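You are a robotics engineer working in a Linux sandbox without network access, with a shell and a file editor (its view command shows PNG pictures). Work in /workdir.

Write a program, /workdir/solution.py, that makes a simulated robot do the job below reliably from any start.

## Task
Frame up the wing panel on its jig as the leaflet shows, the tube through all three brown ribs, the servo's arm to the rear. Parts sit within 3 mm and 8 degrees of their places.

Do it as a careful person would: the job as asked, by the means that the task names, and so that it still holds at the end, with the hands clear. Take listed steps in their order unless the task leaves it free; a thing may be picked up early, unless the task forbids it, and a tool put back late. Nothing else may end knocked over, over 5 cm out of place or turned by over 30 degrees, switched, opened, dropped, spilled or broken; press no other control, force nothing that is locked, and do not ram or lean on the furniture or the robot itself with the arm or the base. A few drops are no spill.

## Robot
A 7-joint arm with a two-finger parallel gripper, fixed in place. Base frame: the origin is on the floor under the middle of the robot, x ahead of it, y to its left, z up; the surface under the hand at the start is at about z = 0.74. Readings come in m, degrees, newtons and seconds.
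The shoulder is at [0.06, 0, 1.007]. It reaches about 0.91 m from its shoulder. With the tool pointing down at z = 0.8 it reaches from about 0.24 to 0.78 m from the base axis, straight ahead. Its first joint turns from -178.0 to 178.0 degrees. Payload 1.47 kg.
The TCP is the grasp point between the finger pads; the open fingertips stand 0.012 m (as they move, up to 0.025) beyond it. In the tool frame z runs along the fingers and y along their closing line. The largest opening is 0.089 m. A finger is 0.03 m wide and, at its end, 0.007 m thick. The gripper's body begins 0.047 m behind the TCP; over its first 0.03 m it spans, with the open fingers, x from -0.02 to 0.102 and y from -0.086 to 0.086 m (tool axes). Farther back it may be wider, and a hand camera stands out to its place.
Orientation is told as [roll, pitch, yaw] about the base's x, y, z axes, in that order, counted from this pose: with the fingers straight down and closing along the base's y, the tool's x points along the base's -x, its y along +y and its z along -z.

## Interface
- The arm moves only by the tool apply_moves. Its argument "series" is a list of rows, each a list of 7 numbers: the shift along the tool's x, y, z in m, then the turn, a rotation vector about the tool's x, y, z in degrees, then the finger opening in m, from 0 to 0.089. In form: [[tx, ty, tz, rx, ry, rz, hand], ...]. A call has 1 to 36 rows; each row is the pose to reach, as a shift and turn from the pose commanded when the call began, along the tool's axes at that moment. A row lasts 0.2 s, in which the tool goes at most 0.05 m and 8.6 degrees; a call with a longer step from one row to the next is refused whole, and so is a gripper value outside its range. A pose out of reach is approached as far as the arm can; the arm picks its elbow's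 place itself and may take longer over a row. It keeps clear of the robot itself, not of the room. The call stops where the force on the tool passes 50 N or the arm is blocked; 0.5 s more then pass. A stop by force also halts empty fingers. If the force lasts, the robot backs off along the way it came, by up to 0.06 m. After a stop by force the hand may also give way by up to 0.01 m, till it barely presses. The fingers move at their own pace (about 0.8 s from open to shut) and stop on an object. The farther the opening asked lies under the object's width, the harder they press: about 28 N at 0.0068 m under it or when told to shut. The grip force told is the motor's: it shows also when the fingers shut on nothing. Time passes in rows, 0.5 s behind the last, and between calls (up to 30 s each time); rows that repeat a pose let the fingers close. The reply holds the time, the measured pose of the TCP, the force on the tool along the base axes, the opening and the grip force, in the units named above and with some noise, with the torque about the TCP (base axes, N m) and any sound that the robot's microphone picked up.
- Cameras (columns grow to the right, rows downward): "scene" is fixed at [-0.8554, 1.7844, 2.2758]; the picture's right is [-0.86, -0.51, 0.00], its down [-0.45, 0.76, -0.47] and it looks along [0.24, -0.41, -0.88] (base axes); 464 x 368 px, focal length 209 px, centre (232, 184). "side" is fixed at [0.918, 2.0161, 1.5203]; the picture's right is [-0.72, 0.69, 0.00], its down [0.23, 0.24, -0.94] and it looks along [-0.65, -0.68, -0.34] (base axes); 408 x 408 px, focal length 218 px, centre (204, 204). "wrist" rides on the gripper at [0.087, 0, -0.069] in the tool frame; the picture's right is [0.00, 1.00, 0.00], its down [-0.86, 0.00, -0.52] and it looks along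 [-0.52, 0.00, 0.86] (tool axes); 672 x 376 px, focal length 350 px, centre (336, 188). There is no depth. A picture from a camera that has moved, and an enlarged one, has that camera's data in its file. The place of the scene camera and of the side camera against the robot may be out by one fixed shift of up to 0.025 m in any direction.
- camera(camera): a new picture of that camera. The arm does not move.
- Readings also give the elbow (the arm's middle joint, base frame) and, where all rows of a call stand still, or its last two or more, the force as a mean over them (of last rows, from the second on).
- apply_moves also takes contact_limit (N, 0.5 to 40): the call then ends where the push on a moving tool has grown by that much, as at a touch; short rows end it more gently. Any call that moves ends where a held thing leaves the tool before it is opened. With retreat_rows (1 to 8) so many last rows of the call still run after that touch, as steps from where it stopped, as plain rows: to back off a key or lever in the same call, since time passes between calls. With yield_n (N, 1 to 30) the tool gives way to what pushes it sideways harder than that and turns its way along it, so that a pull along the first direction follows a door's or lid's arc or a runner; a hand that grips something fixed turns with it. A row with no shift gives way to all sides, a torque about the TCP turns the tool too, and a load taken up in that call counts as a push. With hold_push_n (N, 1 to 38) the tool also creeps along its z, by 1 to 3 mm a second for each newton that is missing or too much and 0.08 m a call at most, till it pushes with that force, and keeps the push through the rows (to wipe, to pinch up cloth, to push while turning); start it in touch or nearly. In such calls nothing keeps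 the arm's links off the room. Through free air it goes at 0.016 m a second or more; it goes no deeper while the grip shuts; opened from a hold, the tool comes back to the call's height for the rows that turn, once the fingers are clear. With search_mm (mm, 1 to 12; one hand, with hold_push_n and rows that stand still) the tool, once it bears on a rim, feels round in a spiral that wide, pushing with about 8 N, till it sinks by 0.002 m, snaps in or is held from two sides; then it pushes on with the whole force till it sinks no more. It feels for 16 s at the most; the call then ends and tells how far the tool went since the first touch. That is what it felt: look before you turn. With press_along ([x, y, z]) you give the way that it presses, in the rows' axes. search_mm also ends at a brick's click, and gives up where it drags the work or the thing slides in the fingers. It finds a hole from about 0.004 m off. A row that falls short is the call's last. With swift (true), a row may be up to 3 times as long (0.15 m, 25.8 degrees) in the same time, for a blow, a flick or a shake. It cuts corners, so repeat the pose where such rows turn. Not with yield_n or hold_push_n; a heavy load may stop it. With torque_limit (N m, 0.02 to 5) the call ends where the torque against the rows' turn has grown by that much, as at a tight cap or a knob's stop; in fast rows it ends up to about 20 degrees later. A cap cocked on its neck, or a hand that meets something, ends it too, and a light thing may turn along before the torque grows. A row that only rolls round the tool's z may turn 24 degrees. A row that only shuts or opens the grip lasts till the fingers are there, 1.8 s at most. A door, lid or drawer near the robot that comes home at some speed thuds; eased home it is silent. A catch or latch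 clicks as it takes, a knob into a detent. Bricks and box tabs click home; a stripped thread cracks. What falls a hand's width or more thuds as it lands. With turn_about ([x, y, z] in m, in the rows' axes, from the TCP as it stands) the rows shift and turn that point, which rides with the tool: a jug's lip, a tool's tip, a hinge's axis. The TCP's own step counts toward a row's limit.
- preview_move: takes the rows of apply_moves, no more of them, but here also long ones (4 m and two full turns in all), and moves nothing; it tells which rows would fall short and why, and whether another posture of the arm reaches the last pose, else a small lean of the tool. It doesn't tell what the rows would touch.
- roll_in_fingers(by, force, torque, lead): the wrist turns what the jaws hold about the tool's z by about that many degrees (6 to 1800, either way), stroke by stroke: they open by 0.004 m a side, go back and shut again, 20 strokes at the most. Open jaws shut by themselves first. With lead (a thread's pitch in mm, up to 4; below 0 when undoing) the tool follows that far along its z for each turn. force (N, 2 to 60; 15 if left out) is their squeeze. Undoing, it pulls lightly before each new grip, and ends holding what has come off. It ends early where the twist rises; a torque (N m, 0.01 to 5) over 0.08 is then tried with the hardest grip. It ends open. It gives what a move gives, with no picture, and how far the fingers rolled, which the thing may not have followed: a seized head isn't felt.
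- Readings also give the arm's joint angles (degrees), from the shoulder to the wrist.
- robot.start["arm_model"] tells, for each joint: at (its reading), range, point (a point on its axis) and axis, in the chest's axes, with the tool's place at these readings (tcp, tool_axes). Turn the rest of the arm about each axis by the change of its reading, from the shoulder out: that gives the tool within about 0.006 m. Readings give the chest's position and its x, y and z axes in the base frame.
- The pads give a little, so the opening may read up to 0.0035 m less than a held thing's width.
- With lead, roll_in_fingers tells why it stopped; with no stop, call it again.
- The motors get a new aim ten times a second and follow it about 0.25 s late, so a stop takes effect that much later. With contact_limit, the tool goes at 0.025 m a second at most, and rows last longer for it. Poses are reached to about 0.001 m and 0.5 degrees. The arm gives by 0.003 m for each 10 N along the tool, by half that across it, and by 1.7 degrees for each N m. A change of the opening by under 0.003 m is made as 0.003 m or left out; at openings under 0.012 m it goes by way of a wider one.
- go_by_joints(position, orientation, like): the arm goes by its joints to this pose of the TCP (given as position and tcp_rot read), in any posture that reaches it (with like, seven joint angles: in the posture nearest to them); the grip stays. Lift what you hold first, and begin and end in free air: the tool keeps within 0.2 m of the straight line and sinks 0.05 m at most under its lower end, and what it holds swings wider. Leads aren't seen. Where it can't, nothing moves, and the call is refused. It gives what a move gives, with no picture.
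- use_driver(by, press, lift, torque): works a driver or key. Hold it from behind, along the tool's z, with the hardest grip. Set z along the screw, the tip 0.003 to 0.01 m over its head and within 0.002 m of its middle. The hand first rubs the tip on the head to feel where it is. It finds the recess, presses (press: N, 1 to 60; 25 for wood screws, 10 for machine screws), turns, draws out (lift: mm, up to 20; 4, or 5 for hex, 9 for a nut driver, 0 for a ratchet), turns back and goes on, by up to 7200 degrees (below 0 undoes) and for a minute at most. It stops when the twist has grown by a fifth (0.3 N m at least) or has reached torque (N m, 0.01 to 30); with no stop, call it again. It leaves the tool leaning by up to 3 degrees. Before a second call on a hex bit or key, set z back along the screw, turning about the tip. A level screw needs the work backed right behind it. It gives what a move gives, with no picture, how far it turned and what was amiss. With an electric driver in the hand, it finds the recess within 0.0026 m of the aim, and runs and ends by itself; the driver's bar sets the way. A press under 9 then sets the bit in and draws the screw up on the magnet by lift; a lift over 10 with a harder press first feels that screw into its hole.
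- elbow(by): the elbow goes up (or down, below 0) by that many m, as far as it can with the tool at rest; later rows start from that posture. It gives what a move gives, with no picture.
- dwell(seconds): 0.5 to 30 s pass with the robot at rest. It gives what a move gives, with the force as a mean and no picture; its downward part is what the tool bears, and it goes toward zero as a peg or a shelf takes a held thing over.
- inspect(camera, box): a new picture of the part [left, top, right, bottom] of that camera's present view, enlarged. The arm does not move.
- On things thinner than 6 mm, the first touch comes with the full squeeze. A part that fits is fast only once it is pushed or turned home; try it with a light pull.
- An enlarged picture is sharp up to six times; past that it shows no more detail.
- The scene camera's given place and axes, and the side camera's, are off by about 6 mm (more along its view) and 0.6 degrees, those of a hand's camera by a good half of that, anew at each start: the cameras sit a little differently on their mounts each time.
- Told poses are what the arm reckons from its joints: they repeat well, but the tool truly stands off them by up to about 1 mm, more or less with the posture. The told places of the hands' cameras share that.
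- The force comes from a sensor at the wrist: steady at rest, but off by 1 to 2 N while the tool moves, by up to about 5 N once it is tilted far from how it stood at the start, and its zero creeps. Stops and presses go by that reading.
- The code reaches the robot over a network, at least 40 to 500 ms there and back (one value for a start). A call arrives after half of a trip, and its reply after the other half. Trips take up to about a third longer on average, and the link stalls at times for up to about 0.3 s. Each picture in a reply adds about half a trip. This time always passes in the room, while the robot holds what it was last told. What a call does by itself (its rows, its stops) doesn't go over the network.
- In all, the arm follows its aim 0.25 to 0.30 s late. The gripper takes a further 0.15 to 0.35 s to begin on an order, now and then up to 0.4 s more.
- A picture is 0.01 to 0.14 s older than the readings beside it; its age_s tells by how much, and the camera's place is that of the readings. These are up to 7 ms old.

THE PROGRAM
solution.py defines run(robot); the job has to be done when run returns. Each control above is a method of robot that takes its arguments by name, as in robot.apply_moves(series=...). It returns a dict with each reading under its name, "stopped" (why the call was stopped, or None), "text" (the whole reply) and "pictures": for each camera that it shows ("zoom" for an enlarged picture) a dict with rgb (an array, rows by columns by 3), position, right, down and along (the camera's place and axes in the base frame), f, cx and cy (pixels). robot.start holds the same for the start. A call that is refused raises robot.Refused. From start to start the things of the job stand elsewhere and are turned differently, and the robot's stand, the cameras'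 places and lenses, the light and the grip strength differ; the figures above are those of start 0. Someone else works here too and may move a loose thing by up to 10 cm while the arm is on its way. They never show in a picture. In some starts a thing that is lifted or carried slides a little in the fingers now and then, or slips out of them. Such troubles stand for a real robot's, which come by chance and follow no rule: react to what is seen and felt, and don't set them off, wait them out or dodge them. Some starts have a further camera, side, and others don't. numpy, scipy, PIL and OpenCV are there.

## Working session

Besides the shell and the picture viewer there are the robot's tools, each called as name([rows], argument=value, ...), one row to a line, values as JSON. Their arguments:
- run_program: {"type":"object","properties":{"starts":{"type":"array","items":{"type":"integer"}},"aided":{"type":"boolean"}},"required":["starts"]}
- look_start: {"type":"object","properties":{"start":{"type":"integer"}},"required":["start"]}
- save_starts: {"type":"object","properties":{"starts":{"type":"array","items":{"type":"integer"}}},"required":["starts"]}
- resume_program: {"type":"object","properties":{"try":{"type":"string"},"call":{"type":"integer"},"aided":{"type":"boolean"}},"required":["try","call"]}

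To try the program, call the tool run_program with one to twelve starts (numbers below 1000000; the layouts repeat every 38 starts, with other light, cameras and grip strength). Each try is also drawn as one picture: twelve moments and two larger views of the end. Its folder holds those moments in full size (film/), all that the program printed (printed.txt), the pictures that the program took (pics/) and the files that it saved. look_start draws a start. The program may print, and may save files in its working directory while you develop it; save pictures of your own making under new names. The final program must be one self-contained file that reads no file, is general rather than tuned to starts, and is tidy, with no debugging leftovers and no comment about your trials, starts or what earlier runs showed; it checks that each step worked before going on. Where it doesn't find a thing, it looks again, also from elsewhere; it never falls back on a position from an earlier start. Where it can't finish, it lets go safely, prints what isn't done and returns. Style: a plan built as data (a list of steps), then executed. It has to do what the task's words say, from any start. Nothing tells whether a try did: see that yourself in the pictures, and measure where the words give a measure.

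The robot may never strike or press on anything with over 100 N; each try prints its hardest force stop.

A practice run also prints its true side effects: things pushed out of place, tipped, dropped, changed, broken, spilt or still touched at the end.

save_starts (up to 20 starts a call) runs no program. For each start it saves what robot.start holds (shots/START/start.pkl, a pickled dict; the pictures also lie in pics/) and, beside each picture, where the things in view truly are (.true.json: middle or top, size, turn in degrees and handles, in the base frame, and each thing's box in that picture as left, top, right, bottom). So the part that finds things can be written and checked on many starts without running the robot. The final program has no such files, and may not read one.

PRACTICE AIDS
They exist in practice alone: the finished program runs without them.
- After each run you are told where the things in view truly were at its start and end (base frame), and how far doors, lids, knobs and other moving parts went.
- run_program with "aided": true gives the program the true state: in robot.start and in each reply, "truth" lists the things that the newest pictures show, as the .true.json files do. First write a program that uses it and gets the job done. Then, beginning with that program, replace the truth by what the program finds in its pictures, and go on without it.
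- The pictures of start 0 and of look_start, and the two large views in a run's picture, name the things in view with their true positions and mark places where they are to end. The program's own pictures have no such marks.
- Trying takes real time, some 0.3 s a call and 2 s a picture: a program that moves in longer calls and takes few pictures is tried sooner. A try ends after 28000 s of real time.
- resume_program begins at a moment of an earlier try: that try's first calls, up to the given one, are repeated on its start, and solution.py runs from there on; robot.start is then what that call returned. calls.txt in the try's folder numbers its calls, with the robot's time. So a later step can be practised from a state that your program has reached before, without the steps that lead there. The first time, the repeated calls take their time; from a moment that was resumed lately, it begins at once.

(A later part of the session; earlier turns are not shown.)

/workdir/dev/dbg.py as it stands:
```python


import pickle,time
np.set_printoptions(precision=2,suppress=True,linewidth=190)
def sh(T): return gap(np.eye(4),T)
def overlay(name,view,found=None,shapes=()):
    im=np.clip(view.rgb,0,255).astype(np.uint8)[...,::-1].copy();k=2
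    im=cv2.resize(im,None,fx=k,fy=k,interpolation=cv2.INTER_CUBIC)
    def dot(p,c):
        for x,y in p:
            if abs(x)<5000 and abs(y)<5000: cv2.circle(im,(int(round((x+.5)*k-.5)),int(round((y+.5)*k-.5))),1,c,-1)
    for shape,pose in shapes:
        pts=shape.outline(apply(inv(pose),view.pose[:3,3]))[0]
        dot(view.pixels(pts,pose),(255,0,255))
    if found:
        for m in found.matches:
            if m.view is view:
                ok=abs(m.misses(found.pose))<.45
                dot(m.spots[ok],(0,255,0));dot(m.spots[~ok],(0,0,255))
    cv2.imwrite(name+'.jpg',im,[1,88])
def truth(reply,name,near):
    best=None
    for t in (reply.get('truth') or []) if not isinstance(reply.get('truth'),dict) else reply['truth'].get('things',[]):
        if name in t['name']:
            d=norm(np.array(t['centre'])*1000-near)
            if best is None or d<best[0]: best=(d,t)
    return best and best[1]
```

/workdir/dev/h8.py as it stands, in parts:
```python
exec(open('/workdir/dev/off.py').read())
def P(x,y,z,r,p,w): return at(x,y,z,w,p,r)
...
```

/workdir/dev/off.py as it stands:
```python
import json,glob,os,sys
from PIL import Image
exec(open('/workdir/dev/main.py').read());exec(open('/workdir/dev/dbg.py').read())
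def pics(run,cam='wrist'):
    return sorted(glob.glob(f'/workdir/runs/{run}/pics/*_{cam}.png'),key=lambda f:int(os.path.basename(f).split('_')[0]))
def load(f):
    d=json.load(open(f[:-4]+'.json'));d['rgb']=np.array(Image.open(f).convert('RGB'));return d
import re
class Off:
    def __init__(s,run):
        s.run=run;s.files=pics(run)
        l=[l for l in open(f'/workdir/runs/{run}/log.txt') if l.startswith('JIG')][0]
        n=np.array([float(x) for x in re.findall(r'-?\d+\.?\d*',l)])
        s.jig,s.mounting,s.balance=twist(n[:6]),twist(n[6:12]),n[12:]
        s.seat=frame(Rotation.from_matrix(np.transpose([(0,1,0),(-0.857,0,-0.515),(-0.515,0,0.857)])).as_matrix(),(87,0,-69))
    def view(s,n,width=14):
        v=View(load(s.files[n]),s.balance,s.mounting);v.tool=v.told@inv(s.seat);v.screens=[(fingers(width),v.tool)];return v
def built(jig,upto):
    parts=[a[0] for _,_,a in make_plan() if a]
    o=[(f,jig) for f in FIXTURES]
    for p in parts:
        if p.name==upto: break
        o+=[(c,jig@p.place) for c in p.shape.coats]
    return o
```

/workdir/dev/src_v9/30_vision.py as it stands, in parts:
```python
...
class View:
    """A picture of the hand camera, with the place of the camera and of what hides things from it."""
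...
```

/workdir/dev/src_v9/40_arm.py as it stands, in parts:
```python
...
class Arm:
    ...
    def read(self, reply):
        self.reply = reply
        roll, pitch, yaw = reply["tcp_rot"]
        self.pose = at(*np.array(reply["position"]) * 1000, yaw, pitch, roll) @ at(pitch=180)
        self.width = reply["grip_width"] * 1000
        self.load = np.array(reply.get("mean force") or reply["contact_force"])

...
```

run_program(starts=[408,377,378,379,380,381,382,383,384,385,386,387])

```text
start 408: the program ran to its end; ended at 1632 s after 1179 calls; force stops 0; side effects: none; picture: runs/047_start408/film.png
truly, at the start (base frame, m): tall slotted spar middle [0.55, -0.316, 0.757], turned 0.0 degrees; low slotted spar middle [0.55, -0.35, 0.755], turned 0.0 degrees; root rib middle [0.461, 0.248, 0.761], turned -90.0 degrees; wing rib middle [0.461, 0.285, 0.761], turned -90.0 degrees; wing rib middle [0.461, 0.174, 0.761], turned -90.0 degrees; wing rib middle [0.626, 0.285, 0.761], turned -90.0 degrees; wing rib middle [0.626, 0.174, 0.761], turned -90.0 degrees; carbon joiner tube middle [0.42, 0.02, 0.761], turned -90.0 degrees; servo mount middle [0.398, -0.242, 0.759], turned -153.0 degrees; wing servo middle [0.343, 0.056, 0.746], turned -48.0 degrees; carbon top spar middle [0.55, -0.384, 0.762], turned 0.0 degrees; leading edge strip middle [0.55, -0.418, 0.766], turned 0.0 degrees; trailing edge strip middle [0.55, -0.464, 0.763], turned 0.0 degrees; green kit board middle [0.55, -0.09, 0.751], turned -90.0 degrees; wing jig middle [0.57, -0.09, 0.759], turned -90.0 degrees
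truly, at the end (base frame, m): tall slotted spar middle [0.534, -0.09, 0.769], turned -90.0 degrees; low slotted spar middle [0.604, -0.09, 0.767], turned -90.0 degrees; root rib middle [0.565, 0.07, 0.773], turned -90.0 degrees; root rib middle [0.565, 0.03, 0.773], turned -90.0 degrees; root rib middle [0.565, -0.01, 0.773], turned -90.0 degrees; wing rib middle [0.565, -0.05, 0.773], turned -90.0 degrees; wing rib middle [0.565, -0.17, 0.773], turned -90.0 degrees; wing rib middle [0.566, -0.211, 0.773], turned -90.0 degrees; wing rib middle [0.565, -0.09, 0.773], turned -90.0 degrees; wing rib middle [0.565, -0.13, 0.773], turned -90.0 degrees; wing rib middle [0.566, -0.25, 0.773], turned -90.0 degrees; carbon joiner tube middle [0.556, 0.05, 0.772], turned -90.0 degrees; servo mount middle [0.567, -0.151, 0.771], turned -90.0 degrees; wing servo middle [0.57, -0.151, 0.779], turned -90.0 degrees; carbon top spar middle [0.534, -0.091, 0.783], turned -90.0 degrees; leading edge strip middle [0.498, -0.09, 0.768], turned -90.0 degrees
pale rib at -80 mm: it is not between the fingers
top spar: it is not between the fingers
top spar: the fingers met something on the way down
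top spar: the fingers met something on the way down
top spar: the fingers met something on the way down
top spar: the fingers met something on the way down
The wing panel is framed up.

start 377: the program ran to its end; ended at 1002 s after 761 calls; force stops 0; side effects: none; picture: runs/047_start377/film.png
truly, at the start (base frame, m): tall slotted spar middle [0.6, -0.216, 0.757], turned 0.0 degrees; low slotted spar middle [0.6, -0.25, 0.755], turned 0.0 degrees; root rib middle [0.511, 0.348, 0.761], turned -90.0 degrees; root rib middle [0.676, 0.311, 0.761], turned -90.0 degrees; root rib middle [0.511, 0.237, 0.761], turned -90.0 degrees; wing rib middle [0.511, 0.385, 0.761], turned -90.0 degrees; wing rib middle [0.511, 0.311, 0.761], turned -90.0 degrees; wing rib middle [0.511, 0.274, 0.761], turned -90.0 degrees; wing rib middle [0.676, 0.385, 0.761], turned -90.0 degrees; wing rib middle [0.676, 0.348, 0.761], turned -90.0 degrees; wing rib middle [0.676, 0.274, 0.761], turned -90.0 degrees; carbon joiner tube middle [0.47, 0.12, 0.761], turned -90.0 degrees; servo mount middle [0.413, 0.013, 0.757], turned -158.0 degrees; wing servo middle [0.425, 0.096, 0.764], turned -20.0 degrees; carbon top spar middle [0.6, -0.284, 0.762], turned 0.0 degrees; leading edge strip middle [0.6, -0.318, 0.766], turned 0.0 degrees
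truly, at the end (base frame, m): tall slotted spar middle [0.583, 0.01, 0.769], turned -90.0 degrees; low slotted spar middle [0.653, 0.01, 0.767], turned -90.0 degrees; root rib middle [0.615, 0.17, 0.773], turned -90.0 degrees; root rib middle [0.615, 0.13, 0.773], turned -90.0 degrees; root rib middle [0.615, 0.09, 0.773], turned -90.0 degrees; wing rib middle [0.615, 0.05, 0.773], turned -90.0 degrees; wing rib middle [0.615, -0.07, 0.773], turned -90.0 degrees; wing rib middle [0.615, -0.11, 0.773], turned -90.0 degrees; wing rib middle [0.615, 0.01, 0.773], turned -90.0 degrees; wing rib middle [0.615, -0.03, 0.773], turned -90.0 degrees; wing rib middle [0.615, -0.15, 0.773], turned -90.0 degrees; carbon joiner tube middle [0.604, 0.149, 0.772], turned -89.0 degrees; servo mount middle [0.618, -0.049, 0.771], turned -90.0 degrees; wing servo middle [0.62, -0.049, 0.779], turned -90.0 degrees; carbon top spar middle [0.583, 0.011, 0.783], turned -90.0 degrees; leading edge strip middle [0.547, 0.01, 0.768], turned -90.0 degrees
The wing panel is framed up.

start 378: the program ran to its end; ended at 1254 s after 912 calls; force stops 0; side effects: none; picture: runs/047_start378/film.png
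truly, at the start (base frame, m): tall slotted spar middle [0.6, -0.216, 0.757], turned 0.0 degrees; root rib middle [0.511, 0.348, 0.761], turned -90.0 degrees; root rib middle [0.676, 0.311, 0.761], turned -90.0 degrees; root rib middle [0.511, 0.237, 0.761], turned -90.0 degrees; wing rib middle [0.511, 0.385, 0.761], turned -90.0 degrees; wing rib middle [0.511, 0.311, 0.761], turned -90.0 degrees; wing rib middle [0.511, 0.274, 0.761], turned -90.0 degrees; wing rib middle [0.676, 0.385, 0.761], turned -90.0 degrees; wing rib middle [0.676, 0.348, 0.761], turned -90.0 degrees; wing rib middle [0.676, 0.274, 0.761], turned -90.0 degrees; carbon joiner tube middle [0.47, 0.12, 0.761], turned -90.0 degrees; servo mount middle [0.422, -0.007, 0.759], turned 27.0 degrees; carbon top spar middle [0.6, -0.284, 0.762], turned 0.0 degrees; leading edge strip middle [0.6, -0.318, 0.766], turned 0.0 degrees; trailing edge strip middle [0.6, -0.364, 0.763], turned 0.0 degrees; sunscreen middle [0.465, 0.635, 0.781], turned -100.0 degrees
truly, at the end (base frame, m): tall slotted spar middle [0.584, 0.011, 0.769], turned -90.0 degrees; low slotted spar middle [0.654, 0.011, 0.767], turned -90.0 degrees; root rib middle [0.616, 0.171, 0.773], turned -90.0 degrees; root rib middle [0.616, 0.131, 0.773], turned -90.0 degrees; root rib middle [0.616, 0.091, 0.773], turned -90.0 degrees; wing rib middle [0.616, 0.051, 0.773], turned -90.0 degrees; wing rib middle [0.616, -0.069, 0.773], turned -90.0 degrees; wing rib middle [0.616, -0.109, 0.773], turned -90.0 degrees; wing rib middle [0.616, 0.011, 0.773], turned -90.0 degrees; wing rib middle [0.616, -0.029, 0.773], turned -90.0 degrees; wing rib middle [0.616, -0.149, 0.773], turned -90.0 degrees; carbon joiner tube middle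 [0.605, 0.15, 0.772], turned -90.0 degrees; servo mount middle [0.617, -0.049, 0.771], turned -90.0 degrees; wing servo middle [0.62, -0.049, 0.779], turned -90.0 degrees; carbon top spar middle [0.584, 0.011, 0.783], turned -90.0 degrees; leading edge strip middle [0.548, 0.011, 0.768], turned -90.0 degrees
pale rib at 40 mm: it is not between the fingers
The wing panel is framed up.

start 379: the program ran to its end; ended at 1057 s after 801 calls; force stops 0; side effects: none; picture: runs/047_start379/film.png
truly, at the start (base frame, m): tall slotted spar middle [0.6, -0.316, 0.757], turned 0.0 degrees; low slotted spar middle [0.6, -0.35, 0.755], turned 0.0 degrees; root rib middle [0.511, 0.248, 0.761], turned -90.0 degrees; root rib middle [0.676, 0.211, 0.761], turned -90.0 degrees; root rib middle [0.511, 0.137, 0.761], turned -90.0 degrees; wing rib middle [0.511, 0.285, 0.761], turned -90.0 degrees; wing rib middle [0.511, 0.211, 0.761], turned -90.0 degrees; wing rib middle [0.511, 0.174, 0.761], turned -90.0 degrees; wing rib middle [0.676, 0.285, 0.761], turned -90.0 degrees; wing rib middle [0.676, 0.248, 0.761], turned -90.0 degrees; wing rib middle [0.676, 0.174, 0.761], turned -90.0 degrees; carbon joiner tube middle [0.47, 0.02, 0.761], turned -90.0 degrees; servo mount middle [0.468, -0.174, 0.759], turned -71.0 degrees; wing servo middle [0.447, -0.262, 0.764], turned 62.0 degrees; carbon top spar middle [0.6, -0.384, 0.762], turned 0.0 degrees; leading edge strip middle [0.6, -0.418, 0.766], turned 0.0 degrees
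truly, at the end (base frame, m): tall slotted spar middle [0.583, -0.09, 0.769], turned -90.0 degrees; low slotted spar middle [0.653, -0.09, 0.767], turned -90.0 degrees; root rib middle [0.615, 0.07, 0.773], turned -90.0 degrees; root rib middle [0.615, 0.03, 0.773], turned -90.0 degrees; root rib middle [0.615, -0.01, 0.773], turned -90.0 degrees; wing rib middle [0.615, -0.05, 0.773], turned -90.0 degrees; wing rib middle [0.615, -0.17, 0.773], turned -90.0 degrees; wing rib middle [0.615, -0.21, 0.773], turned -90.0 degrees; wing rib middle [0.615, -0.09, 0.773], turned -90.0 degrees; wing rib middle [0.615, -0.13, 0.773], turned -90.0 degrees; wing rib middle [0.615, -0.25, 0.773], turned -90.0 degrees; carbon joiner tube middle [0.605, 0.049, 0.772], turned -90.0 degrees; servo mount middle [0.618, -0.15, 0.771], turned -89.0 degrees; wing servo middle [0.62, -0.15, 0.779], turned -89.0 degrees; carbon top spar middle [0.583, -0.09, 0.783], turned -90.0 degrees; leading edge strip middle [0.547, -0.09, 0.768], turned -90.0 degrees
pale rib at -40 mm: it is not between the fingers
The wing panel is framed up.

start 380: the program ran to its end; ended at 1363 s after 946 calls; force stops 0; side effects: none; picture: runs/047_start380/film.png
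truly, at the start (base frame, m): tall slotted spar middle [0.5, -0.316, 0.757], turned 0.0 degrees; low slotted spar middle [0.5, -0.35, 0.755], turned 0.0 degrees; root rib middle [0.576, 0.211, 0.761], turned -90.0 degrees; root rib middle [0.411, 0.137, 0.761], turned -90.0 degrees; wing rib middle [0.411, 0.285, 0.761], turned -90.0 degrees; wing rib middle [0.576, 0.285, 0.761], turned -90.0 degrees; wing rib middle [0.576, 0.174, 0.761], turned -90.0 degrees; carbon joiner tube middle [0.37, 0.02, 0.761], turned -90.0 degrees; wing servo middle [0.384, -0.258, 0.764], turned 70.0 degrees; carbon top spar middle [0.5, -0.384, 0.762], turned 0.0 degrees; leading edge strip middle [0.5, -0.418, 0.766], turned 0.0 degrees; trailing edge strip middle [0.5, -0.464, 0.763], turned 0.0 degrees; wing jig middle [0.52, -0.09, 0.759], turned -90.0 degrees; green kit board middle [0.5, -0.09, 0.751], turned -90.0 degrees
truly, at the end (base frame, m): tall slotted spar middle [0.485, -0.091, 0.769], turned -90.0 degrees; low slotted spar middle [0.555, -0.091, 0.767], turned -90.0 degrees; root rib middle [0.517, 0.069, 0.773], turned -90.0 degrees; root rib middle [0.517, 0.029, 0.773], turned -90.0 degrees; root rib middle [0.517, -0.011, 0.773], turned -90.0 degrees; wing rib middle [0.517, -0.051, 0.773], turned -90.0 degrees; wing rib middle [0.516, -0.171, 0.773], turned -90.0 degrees; wing rib middle [0.516, -0.211, 0.773], turned -90.0 degrees; wing rib middle [0.516, -0.091, 0.773], turned -90.0 degrees; wing rib middle [0.516, -0.131, 0.773], turned -90.0 degrees; wing rib middle [0.516, -0.25, 0.773], turned -90.0 degrees; carbon joiner tube middle [0.507, 0.049, 0.772], turned -90.0 degrees; servo mount middle [0.521, -0.151, 0.771], turned -90.0 degrees; wing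 servo middle [0.523, -0.151, 0.779], turned -90.0 degrees; carbon top spar middle [0.484, -0.09, 0.783], turned -90.0 degrees; leading edge strip middle [0.449, -0.09, 0.768], turned -90.0 degrees
truly, parts that move: teal mailer front wall turns from 90 (shut) to 0 (open) degrees: 0 at the start, 0 to 0 on the way, 0 at the end
low spar: it is not between the fingers
low spar: it does not go into its place
The wing panel is framed up.

start 381: the program ran to its end; ended at 1473 s after 1003 calls; force stops 0; side effects: none; picture: runs/047_start381/film.png
truly, at the start (base frame, m): tall slotted spar middle [0.6, -0.366, 0.757], turned 0.0 degrees; root rib middle [0.511, 0.198, 0.761], turned -90.0 degrees; root rib middle [0.676, 0.161, 0.761], turned -90.0 degrees; root rib middle [0.511, 0.087, 0.761], turned -90.0 degrees; wing rib middle [0.511, 0.235, 0.761], turned -90.0 degrees; wing rib middle [0.511, 0.161, 0.761], turned -90.0 degrees; wing rib middle [0.511, 0.124, 0.761], turned -90.0 degrees; wing rib middle [0.676, 0.235, 0.761], turned -90.0 degrees; wing rib middle [0.676, 0.198, 0.761], turned -90.0 degrees; wing rib middle [0.676, 0.124, 0.761], turned -90.0 degrees; carbon joiner tube middle [0.47, -0.03, 0.761], turned -90.0 degrees; servo mount middle [0.465, -0.179, 0.759], turned 0.0 degrees; wing servo middle [0.42, -0.191, 0.764], turned 170.0 degrees; leading edge strip middle [0.6, -0.468, 0.766], turned 0.0 degrees; trailing edge strip middle [0.6, -0.514, 0.763], turned 0.0 degrees; green kit board middle [0.6, -0.14, 0.751], turned -90.0 degrees
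truly, at the end (base frame, m): tall slotted spar middle [0.584, -0.14, 0.769], turned -90.0 degrees; low slotted spar middle [0.654, -0.14, 0.767], turned -90.0 degrees; root rib middle [0.616, 0.02, 0.773], turned -90.0 degrees; root rib middle [0.616, -0.02, 0.773], turned -90.0 degrees; root rib middle [0.616, -0.06, 0.773], turned -90.0 degrees; wing rib middle [0.616, -0.1, 0.773], turned -90.0 degrees; wing rib middle [0.616, -0.22, 0.773], turned -89.0 degrees; wing rib middle [0.616, -0.26, 0.773], turned -90.0 degrees; wing rib middle [0.616, -0.14, 0.773], turned -90.0 degrees; wing rib middle [0.616, -0.18, 0.773], turned -89.0 degrees; wing rib middle [0.616, -0.3, 0.773], turned -90.0 degrees; carbon joiner tube middle [0.606, 0.0, 0.772], turned -90.0 degrees; servo mount middle [0.62, -0.2, 0.771], turned -90.0 degrees; wing servo middle [0.623, -0.199, 0.779], turned -90.0 degrees; carbon top spar middle [0.584, -0.14, 0.783], turned -90.0 degrees; leading edge strip middle [0.548, -0.139, 0.768], turned -90.0 degrees
tube: it does not go through the ribs
leading edge: it is not between the fingers
The wing panel is framed up.

start 382: the program ran to its end; ended at 1219 s after 836 calls; force stops 0; side effects: none; picture: runs/047_start382/film.png
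truly, at the start (base frame, m): tall slotted spar middle [0.65, -0.316, 0.757], turned 0.0 degrees; low slotted spar middle [0.65, -0.35, 0.755], turned 0.0 degrees; root rib middle [0.561, 0.248, 0.761], turned -90.0 degrees; root rib middle [0.726, 0.211, 0.761], turned -90.0 degrees; root rib middle [0.561, 0.137, 0.761], turned -90.0 degrees; wing rib middle [0.561, 0.285, 0.761], turned -90.0 degrees; wing rib middle [0.561, 0.211, 0.761], turned -90.0 degrees; wing rib middle [0.561, 0.174, 0.761], turned -90.0 degrees; wing rib middle [0.726, 0.285, 0.761], turned -90.0 degrees; wing rib middle [0.726, 0.248, 0.761], turned -90.0 degrees; wing rib middle [0.726, 0.174, 0.761], turned -90.0 degrees; carbon joiner tube middle [0.52, 0.02, 0.761], turned -90.0 degrees; servo mount middle [0.476, -0.151, 0.759], turned -78.0 degrees; wing servo middle [0.499, -0.238, 0.764], turned 28.0 degrees; carbon top spar middle [0.65, -0.384, 0.762], turned 0.0 degrees; leading edge strip middle [0.65, -0.418, 0.766], turned 0.0 degrees
truly, at the end (base frame, m): tall slotted spar middle [0.634, -0.091, 0.769], turned -90.0 degrees; low slotted spar middle [0.704, -0.091, 0.767], turned -90.0 degrees; root rib middle [0.666, 0.069, 0.773], turned -90.0 degrees; root rib middle [0.666, 0.029, 0.773], turned -90.0 degrees; root rib middle [0.666, -0.011, 0.773], turned -90.0 degrees; wing rib middle [0.667, -0.051, 0.773], turned -90.0 degrees; wing rib middle [0.667, -0.171, 0.773], turned -90.0 degrees; wing rib middle [0.667, -0.211, 0.773], turned -90.0 degrees; wing rib middle [0.667, -0.091, 0.773], turned -90.0 degrees; wing rib middle [0.667, -0.131, 0.773], turned -90.0 degrees; wing rib middle [0.667, -0.251, 0.773], turned -90.0 degrees; carbon joiner tube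 middle [0.657, 0.049, 0.772], turned -91.0 degrees; servo mount middle [0.669, -0.152, 0.771], turned -90.0 degrees; wing servo middle [0.671, -0.152, 0.779], turned -90.0 degrees; carbon top spar middle [0.634, -0.09, 0.783], turned -90.0 degrees; leading edge strip middle [0.598, -0.091, 0.768], turned -90.0 degrees
The wing panel is framed up.

start 383: the program ran to its end; ended at 1132 s after 872 calls; force stops 0; side effects: none; picture: runs/047_start383/film.png
truly, at the start (base frame, m): tall slotted spar middle [0.65, -0.266, 0.757], turned 0.0 degrees; low slotted spar middle [0.65, -0.3, 0.755], turned 0.0 degrees; root rib middle [0.561, 0.298, 0.761], turned -90.0 degrees; root rib middle [0.726, 0.261, 0.761], turned -90.0 degrees; root rib middle [0.561, 0.187, 0.761], turned -90.0 degrees; wing rib middle [0.561, 0.335, 0.761], turned -90.0 degrees; wing rib middle [0.561, 0.261, 0.761], turned -90.0 degrees; wing rib middle [0.561, 0.224, 0.761], turned -90.0 degrees; wing rib middle [0.726, 0.335, 0.761], turned -90.0 degrees; wing rib middle [0.726, 0.298, 0.761], turned -90.0 degrees; wing rib middle [0.726, 0.224, 0.761], turned -90.0 degrees; carbon joiner tube middle [0.52, 0.07, 0.761], turned -90.0 degrees; servo mount middle [0.473, -0.114, 0.759], turned -92.0 degrees; carbon top spar middle [0.65, -0.334, 0.762], turned 0.0 degrees; leading edge strip middle [0.65, -0.368, 0.766], turned 0.0 degrees; trailing edge strip middle [0.65, -0.414, 0.763], turned 0.0 degrees
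truly, at the end (base frame, m): tall slotted spar middle [0.633, -0.04, 0.769], turned -90.0 degrees; low slotted spar middle [0.703, -0.04, 0.767], turned -90.0 degrees; root rib middle [0.665, 0.12, 0.773], turned -90.0 degrees; root rib middle [0.665, 0.08, 0.773], turned -90.0 degrees; root rib middle [0.665, 0.04, 0.773], turned -90.0 degrees; wing rib middle [0.665, 0.0, 0.773], turned -90.0 degrees; wing rib middle [0.665, -0.12, 0.773], turned -90.0 degrees; wing rib middle [0.665, -0.16, 0.773], turned -90.0 degrees; wing rib middle [0.665, -0.04, 0.773], turned -90.0 degrees; wing rib middle [0.665, -0.08, 0.773], turned -90.0 degrees; wing rib middle [0.665, -0.2, 0.773], turned -90.0 degrees; carbon joiner tube middle [0.655, 0.1, 0.772], turned -90.0 degrees; servo mount middle [0.668, -0.1, 0.771], turned -90.0 degrees; wing servo middle [0.671, -0.101, 0.779], turned -90.0 degrees; carbon top spar middle [0.633, -0.039, 0.783], turned -90.0 degrees; leading edge strip middle [0.598, -0.04, 0.768], turned -90.0 degrees
The wing panel is framed up.

start 384: the program ran to its end; ended at 1094 s after 772 calls; force stops 0; side effects: none; picture: runs/047_start384/film.png
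truly, at the start (base frame, m): tall slotted spar middle [0.6, -0.316, 0.757], turned 0.0 degrees; low slotted spar middle [0.6, -0.35, 0.755], turned 0.0 degrees; root rib middle [0.511, 0.248, 0.761], turned -90.0 degrees; root rib middle [0.676, 0.211, 0.761], turned -90.0 degrees; root rib middle [0.511, 0.137, 0.761], turned -90.0 degrees; wing rib middle [0.511, 0.285, 0.761], turned -90.0 degrees; wing rib middle [0.511, 0.211, 0.761], turned -90.0 degrees; wing rib middle [0.511, 0.174, 0.761], turned -90.0 degrees; wing rib middle [0.676, 0.285, 0.761], turned -90.0 degrees; wing rib middle [0.676, 0.248, 0.761], turned -90.0 degrees; wing rib middle [0.676, 0.174, 0.761], turned -90.0 degrees; carbon joiner tube middle [0.47, 0.02, 0.761], turned -90.0 degrees; carbon top spar middle [0.6, -0.384, 0.762], turned 0.0 degrees; leading edge strip middle [0.6, -0.418, 0.766], turned 0.0 degrees; trailing edge strip middle [0.6, -0.464, 0.763], turned 0.0 degrees; sunscreen middle [0.465, 0.535, 0.781], turned -100.0 degrees
truly, at the end (base frame, m): tall slotted spar middle [0.584, -0.09, 0.769], turned -90.0 degrees; low slotted spar middle [0.654, -0.09, 0.767], turned -90.0 degrees; root rib middle [0.616, 0.069, 0.773], turned -90.0 degrees; root rib middle [0.616, 0.029, 0.773], turned -90.0 degrees; root rib middle [0.616, -0.011, 0.773], turned -90.0 degrees; wing rib middle [0.616, -0.051, 0.773], turned -90.0 degrees; wing rib middle [0.616, -0.17, 0.773], turned -90.0 degrees; wing rib middle [0.616, -0.21, 0.773], turned -90.0 degrees; wing rib middle [0.616, -0.091, 0.773], turned -90.0 degrees; wing rib middle [0.616, -0.131, 0.773], turned -90.0 degrees; wing rib middle [0.616, -0.25, 0.773], turned -90.0 degrees; carbon joiner tube middle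 [0.606, 0.049, 0.772], turned -90.0 degrees; servo mount middle [0.621, -0.151, 0.771], turned -90.0 degrees; wing servo middle [0.623, -0.151, 0.779], turned -90.0 degrees; carbon top spar middle [0.584, -0.09, 0.783], turned -90.0 degrees; leading edge strip middle [0.548, -0.09, 0.768], turned -90.0 degrees
The wing panel is framed up.

start 385: the program ran to its end; ended at 1040 s after 823 calls; force stops 0; side effects: none; picture: runs/047_start385/film.png
truly, at the start (base frame, m): tall slotted spar middle [0.6, -0.316, 0.757], turned 0.0 degrees; low slotted spar middle [0.6, -0.35, 0.755], turned 0.0 degrees; root rib middle [0.511, 0.248, 0.761], turned -90.0 degrees; root rib middle [0.676, 0.211, 0.761], turned -90.0 degrees; root rib middle [0.511, 0.137, 0.761], turned -90.0 degrees; wing rib middle [0.511, 0.285, 0.761], turned -90.0 degrees; wing rib middle [0.511, 0.211, 0.761], turned -90.0 degrees; wing rib middle [0.511, 0.174, 0.761], turned -90.0 degrees; wing rib middle [0.676, 0.285, 0.761], turned -90.0 degrees; wing rib middle [0.676, 0.248, 0.761], turned -90.0 degrees; wing rib middle [0.676, 0.174, 0.761], turned -90.0 degrees; carbon joiner tube middle [0.47, 0.02, 0.761], turned -90.0 degrees; servo mount middle [0.422, -0.116, 0.759], turned -63.0 degrees; wing servo middle [0.425, 0.088, 0.764], turned 120.0 degrees; carbon top spar middle [0.6, -0.384, 0.762], turned 0.0 degrees; leading edge strip middle [0.6, -0.418, 0.766], turned 0.0 degrees
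truly, at the end (base frame, m): tall slotted spar middle [0.583, -0.09, 0.769], turned -90.0 degrees; low slotted spar middle [0.653, -0.09, 0.767], turned -90.0 degrees; root rib middle [0.615, 0.07, 0.773], turned -90.0 degrees; root rib middle [0.615, 0.03, 0.773], turned -90.0 degrees; root rib middle [0.615, -0.01, 0.773], turned -90.0 degrees; wing rib middle [0.615, -0.05, 0.773], turned -90.0 degrees; wing rib middle [0.615, -0.17, 0.773], turned -90.0 degrees; wing rib middle [0.615, -0.21, 0.773], turned -90.0 degrees; wing rib middle [0.615, -0.09, 0.773], turned -90.0 degrees; wing rib middle [0.615, -0.13, 0.773], turned -90.0 degrees; wing rib middle [0.615, -0.25, 0.773], turned -90.0 degrees; carbon joiner tube middle [0.605, 0.05, 0.772], turned -90.0 degrees; servo mount middle [0.618, -0.149, 0.771], turned -91.0 degrees; wing servo middle [0.62, -0.149, 0.779], turned -91.0 degrees; carbon top spar middle [0.583, -0.089, 0.783], turned -90.0 degrees; leading edge strip middle [0.548, -0.09, 0.768], turned -90.0 degrees
brown rib at 120 mm: it is not between the fingers
The wing panel is framed up.

start 386: the program ran to its end; ended at 1045 s after 749 calls; force stops 0; side effects: none; picture: runs/047_start386/film.png
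truly, at the start (base frame, m): tall slotted spar middle [0.55, -0.366, 0.757], turned 0.0 degrees; low slotted spar middle [0.55, -0.4, 0.755], turned 0.0 degrees; root rib middle [0.626, 0.161, 0.761], turned -90.0 degrees; root rib middle [0.461, 0.087, 0.761], turned -90.0 degrees; wing rib middle [0.461, 0.161, 0.761], turned -90.0 degrees; wing rib middle [0.461, 0.124, 0.761], turned -90.0 degrees; wing rib middle [0.626, 0.235, 0.761], turned -90.0 degrees; wing rib middle [0.626, 0.198, 0.761], turned -90.0 degrees; wing rib middle [0.626, 0.124, 0.761], turned -90.0 degrees; carbon joiner tube middle [0.42, -0.03, 0.761], turned -90.0 degrees; servo mount middle [0.381, -0.22, 0.759], turned -170.0 degrees; wing servo middle [0.415, -0.314, 0.764], turned -111.0 degrees; carbon top spar middle [0.55, -0.434, 0.762], turned 0.0 degrees; leading edge strip middle [0.55, -0.468, 0.766], turned 0.0 degrees; trailing edge strip middle [0.55, -0.514, 0.763], turned 0.0 degrees; green kit board middle [0.55, -0.14, 0.751], turned -90.0 degrees
truly, at the end (base frame, m): tall slotted spar middle [0.534, -0.14, 0.769], turned -90.0 degrees; low slotted spar middle [0.604, -0.14, 0.767], turned -90.0 degrees; root rib middle [0.566, 0.02, 0.773], turned -90.0 degrees; root rib middle [0.566, -0.02, 0.773], turned -90.0 degrees; root rib middle [0.566, -0.06, 0.773], turned -90.0 degrees; wing rib middle [0.566, -0.1, 0.773], turned -90.0 degrees; wing rib middle [0.566, -0.22, 0.773], turned -90.0 degrees; wing rib middle [0.566, -0.26, 0.773], turned -90.0 degrees; wing rib middle [0.566, -0.14, 0.773], turned -90.0 degrees; wing rib middle [0.566, -0.18, 0.773], turned -90.0 degrees; wing rib middle [0.566, -0.3, 0.773], turned -90.0 degrees; carbon joiner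 tube middle [0.556, 0.0, 0.772], turned -90.0 degrees; servo mount middle [0.568, -0.201, 0.771], turned -90.0 degrees; wing servo middle [0.57, -0.201, 0.779], turned -90.0 degrees; carbon top spar middle [0.534, -0.141, 0.783], turned -90.0 degrees; leading edge strip middle [0.498, -0.14, 0.768], turned -90.0 degrees
The wing panel is framed up.

start 387: the program ran to its end; ended at 979 s after 737 calls; force stops 0; side effects: none; picture: runs/047_start387/film.png
truly, at the start (base frame, m): tall slotted spar middle [0.65, -0.266, 0.757], turned 0.0 degrees; low slotted spar middle [0.65, -0.3, 0.755], turned 0.0 degrees; root rib middle [0.561, 0.298, 0.761], turned -90.0 degrees; root rib middle [0.726, 0.261, 0.761], turned -90.0 degrees; root rib middle [0.561, 0.187, 0.761], turned -90.0 degrees; wing rib middle [0.561, 0.335, 0.761], turned -90.0 degrees; wing rib middle [0.561, 0.261, 0.761], turned -90.0 degrees; wing rib middle [0.561, 0.224, 0.761], turned -90.0 degrees; wing rib middle [0.726, 0.335, 0.761], turned -90.0 degrees; wing rib middle [0.726, 0.298, 0.761], turned -90.0 degrees; wing rib middle [0.726, 0.224, 0.761], turned -90.0 degrees; carbon joiner tube middle [0.52, 0.07, 0.761], turned -90.0 degrees; servo mount middle [0.512, -0.1, 0.759], turned -15.0 degrees; wing servo middle [0.529, -0.215, 0.764], turned -153.0 degrees; carbon top spar middle [0.65, -0.334, 0.762], turned 0.0 degrees; leading edge strip middle [0.65, -0.368, 0.766], turned 0.0 degrees
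truly, at the end (base frame, m): tall slotted spar middle [0.634, -0.04, 0.769], turned -90.0 degrees; low slotted spar middle [0.704, -0.041, 0.767], turned -90.0 degrees; root rib middle [0.667, 0.119, 0.773], turned -90.0 degrees; root rib middle [0.667, 0.079, 0.773], turned -90.0 degrees; root rib middle [0.666, 0.039, 0.773], turned -90.0 degrees; wing rib middle [0.666, 0.0, 0.773], turned -90.0 degrees; wing rib middle [0.666, -0.121, 0.773], turned -90.0 degrees; wing rib middle [0.666, -0.16, 0.773], turned -90.0 degrees; wing rib middle [0.666, -0.04, 0.773], turned -90.0 degrees; wing rib middle [0.666, -0.08, 0.773], turned -90.0 degrees; wing rib middle [0.666, -0.2, 0.773], turned -90.0 degrees; carbon joiner tube middle [0.657, 0.1, 0.772], turned -91.0 degrees; servo mount middle [0.669, -0.1, 0.771], turned -90.0 degrees; wing servo middle [0.672, -0.1, 0.779], turned -91.0 degrees; carbon top spar middle [0.634, -0.039, 0.783], turned -90.0 degrees; leading edge strip middle [0.598, -0.04, 0.768], turned -90.0 degrees
The wing panel is framed up.
```

```bash
cd /workdir/runs; ls 047_start408 047_start408/film; cat > /workdir/dev/fin.py <<'E'
exec(open('/workdir/dev/off.py').read())
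import sys
tiles=[]
for d in sorted(glob.glob(f'/workdir/runs/{sys.argv[1]}_start*')):
    run=os.path.basename(d);fs=pics(run)
    # last survey picture (top spar check) and an estimate of the trailing edge against the jig in the last four views
    views=[View(load(f),np.ones(3),np.eye(4)) for f in fs[-4:]]
    im=cv2.imread(fs[-2]);cv2.putText(im,run[-3:],(8,28),0,1,(0,255,255),2);tiles.append(im)
while len(tiles)%3: tiles.append(np.zeros_like(tiles[0]))
cv2.imwrite('/tmp/fin.png',np.vstack([np.hstack(tiles[i:i+3]) for i in range(0,len(tiles),3)]))
E
python3 /workdir/dev/fin.py 047
```

```text
047_start408:
calls.txt
film
film.png
pics
printed.txt
solution.py

047_start408/film:
00_0s.png
01_55s.png
02_101s.png
03_163s.png
04_259s.png
05_400s.png
06_564s.png
07_734s.png
08_910s.png
09_1121s.png
10_1380s.png
11_1632s.png
```

View /tmp/fin.png

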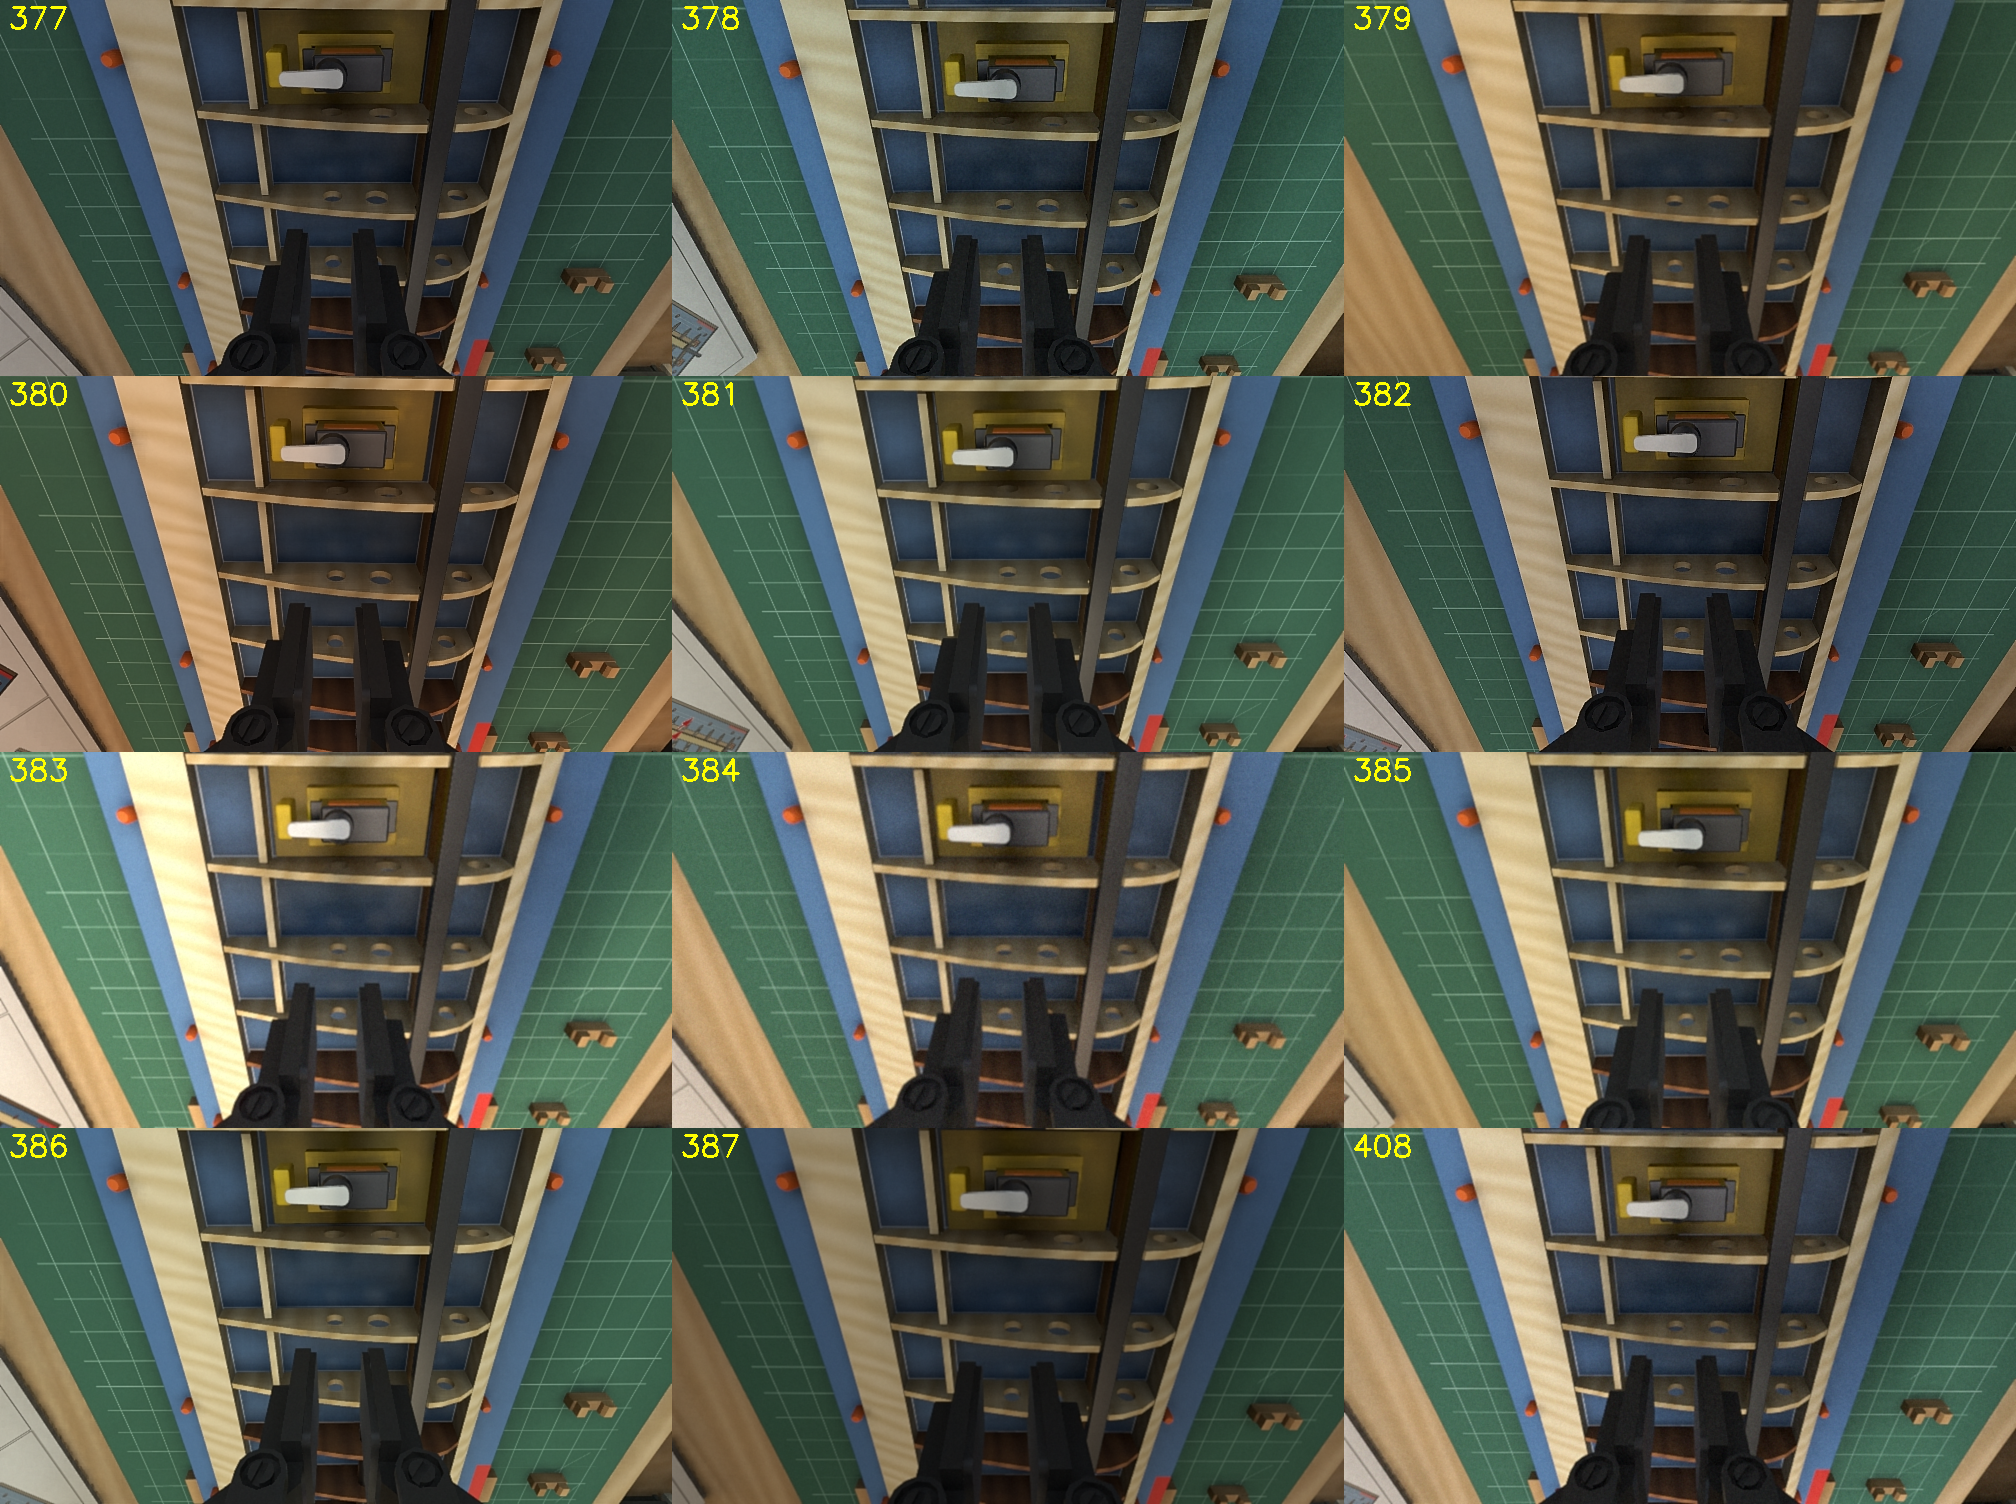

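View /workdir/runs/047_start408/film.png

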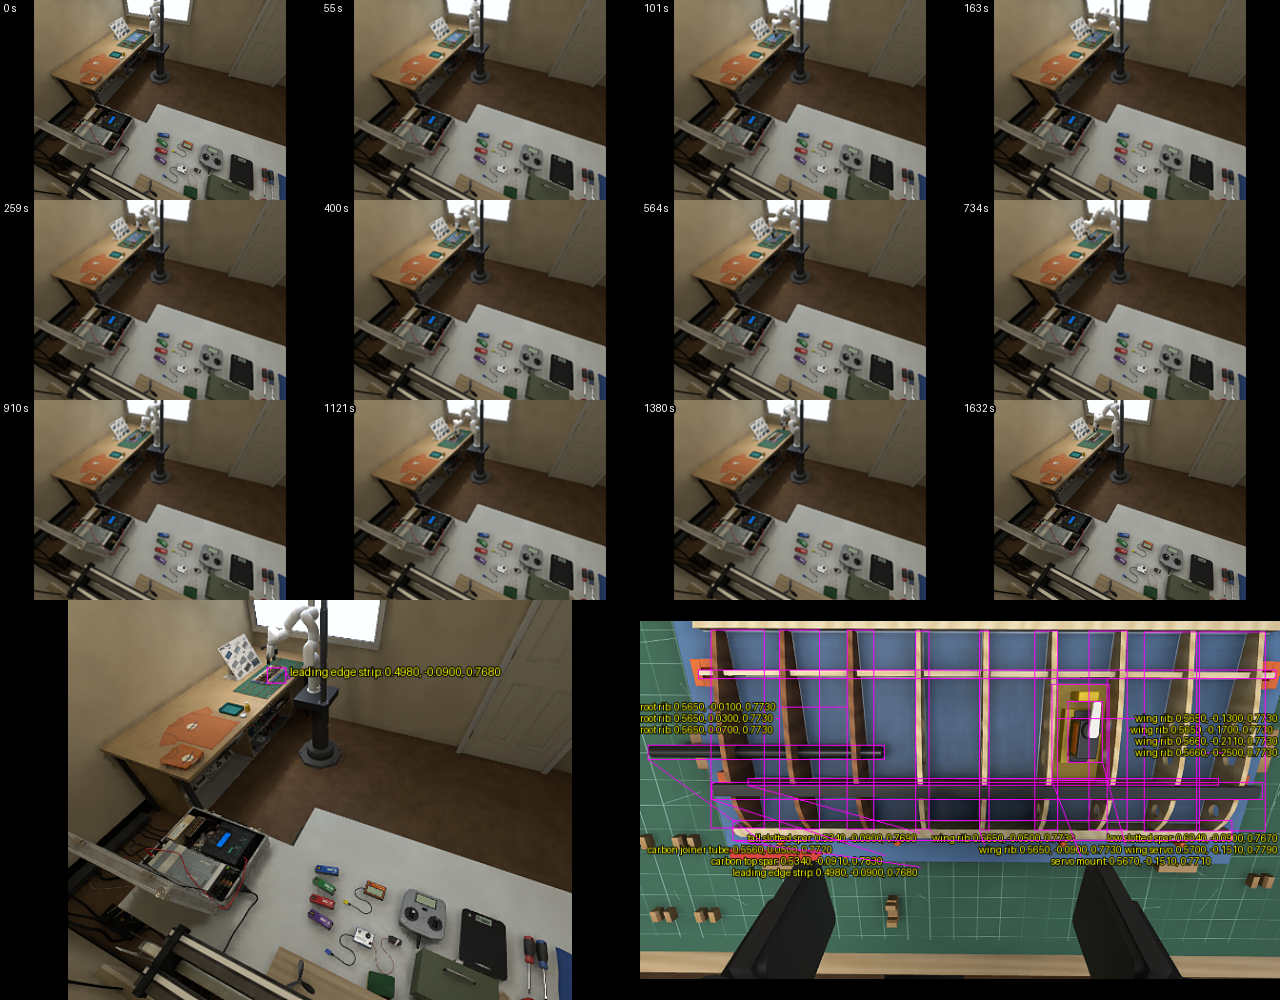

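```bash
cd /workdir && ls -l --time-style=full-iso solution.py && cmp solution.py dev/main.py && echo same_as_tested_build && python3 -c "import ast;ast.parse(open('solution.py').read());print('parses')" && wc -l solution.py && grep -nE "open\(|pickle|np\.load|imread|imwrite|truth|\.save\(" solution.py; grep -nE "^(import|from) " solution.py; grep -n "print(" solution.py; ls -d */ | head -20; ls -dt --time-style=full-iso -l */* 2>/dev/null | head -8
```

```text
-rw-r--r-- 1 agent agent 70017 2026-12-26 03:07:42.097151901 +0000 solution.py
same_as_tested_build
parses
1389 solution.py
6:from collections import Counter
7:from contextlib import suppress
8:from dataclasses import dataclass, replace
9:from itertools import product
11:import cv2
12:import numpy as np
13:from numpy.linalg import inv, norm
14:from scipy.spatial import ConvexHull
15:from scipy.spatial.transform import Rotation
1232:                print(f"{part.name}: {trouble}")
1321:                print(f"{part.name}: {trouble}")
1384:            print(f"Could not {name}: {trouble}.")
1385:            print("Not done:", "; ".join(step[0] for step in plan[done:]))
1389:    print("The wing panel is framed up.")
__pycache__/
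dev/
pics/
runs/
shots/
start0/
-rw-r--r-- 1 agent agent     599 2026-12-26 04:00:47.252602631 +0000 dev/fin.py
drwxr-xr-x 4 agent agent    4096 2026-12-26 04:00:11.492601123 +0000 runs/047_start408
drwxr-xr-x 4 agent agent    4096 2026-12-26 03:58:04.236595755 +0000 runs/047_start381
drwxr-xr-x 4 agent agent    4096 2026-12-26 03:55:38.188589595 +0000 runs/047_start382
drwxr-xr-x 4 agent agent    4096 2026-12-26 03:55:17.256588712 +0000 runs/047_start380
drwxr-xr-x 4 agent agent    4096 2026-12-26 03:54:51.352587620 +0000 runs/047_start378
drwxr-xr-x 4 agent agent    4096 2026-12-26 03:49:54.624575104 +0000 runs/047_start383
drwxr-xr-x 4 agent agent    4096 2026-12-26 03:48:17.516571008 +0000 runs/047_start384
```

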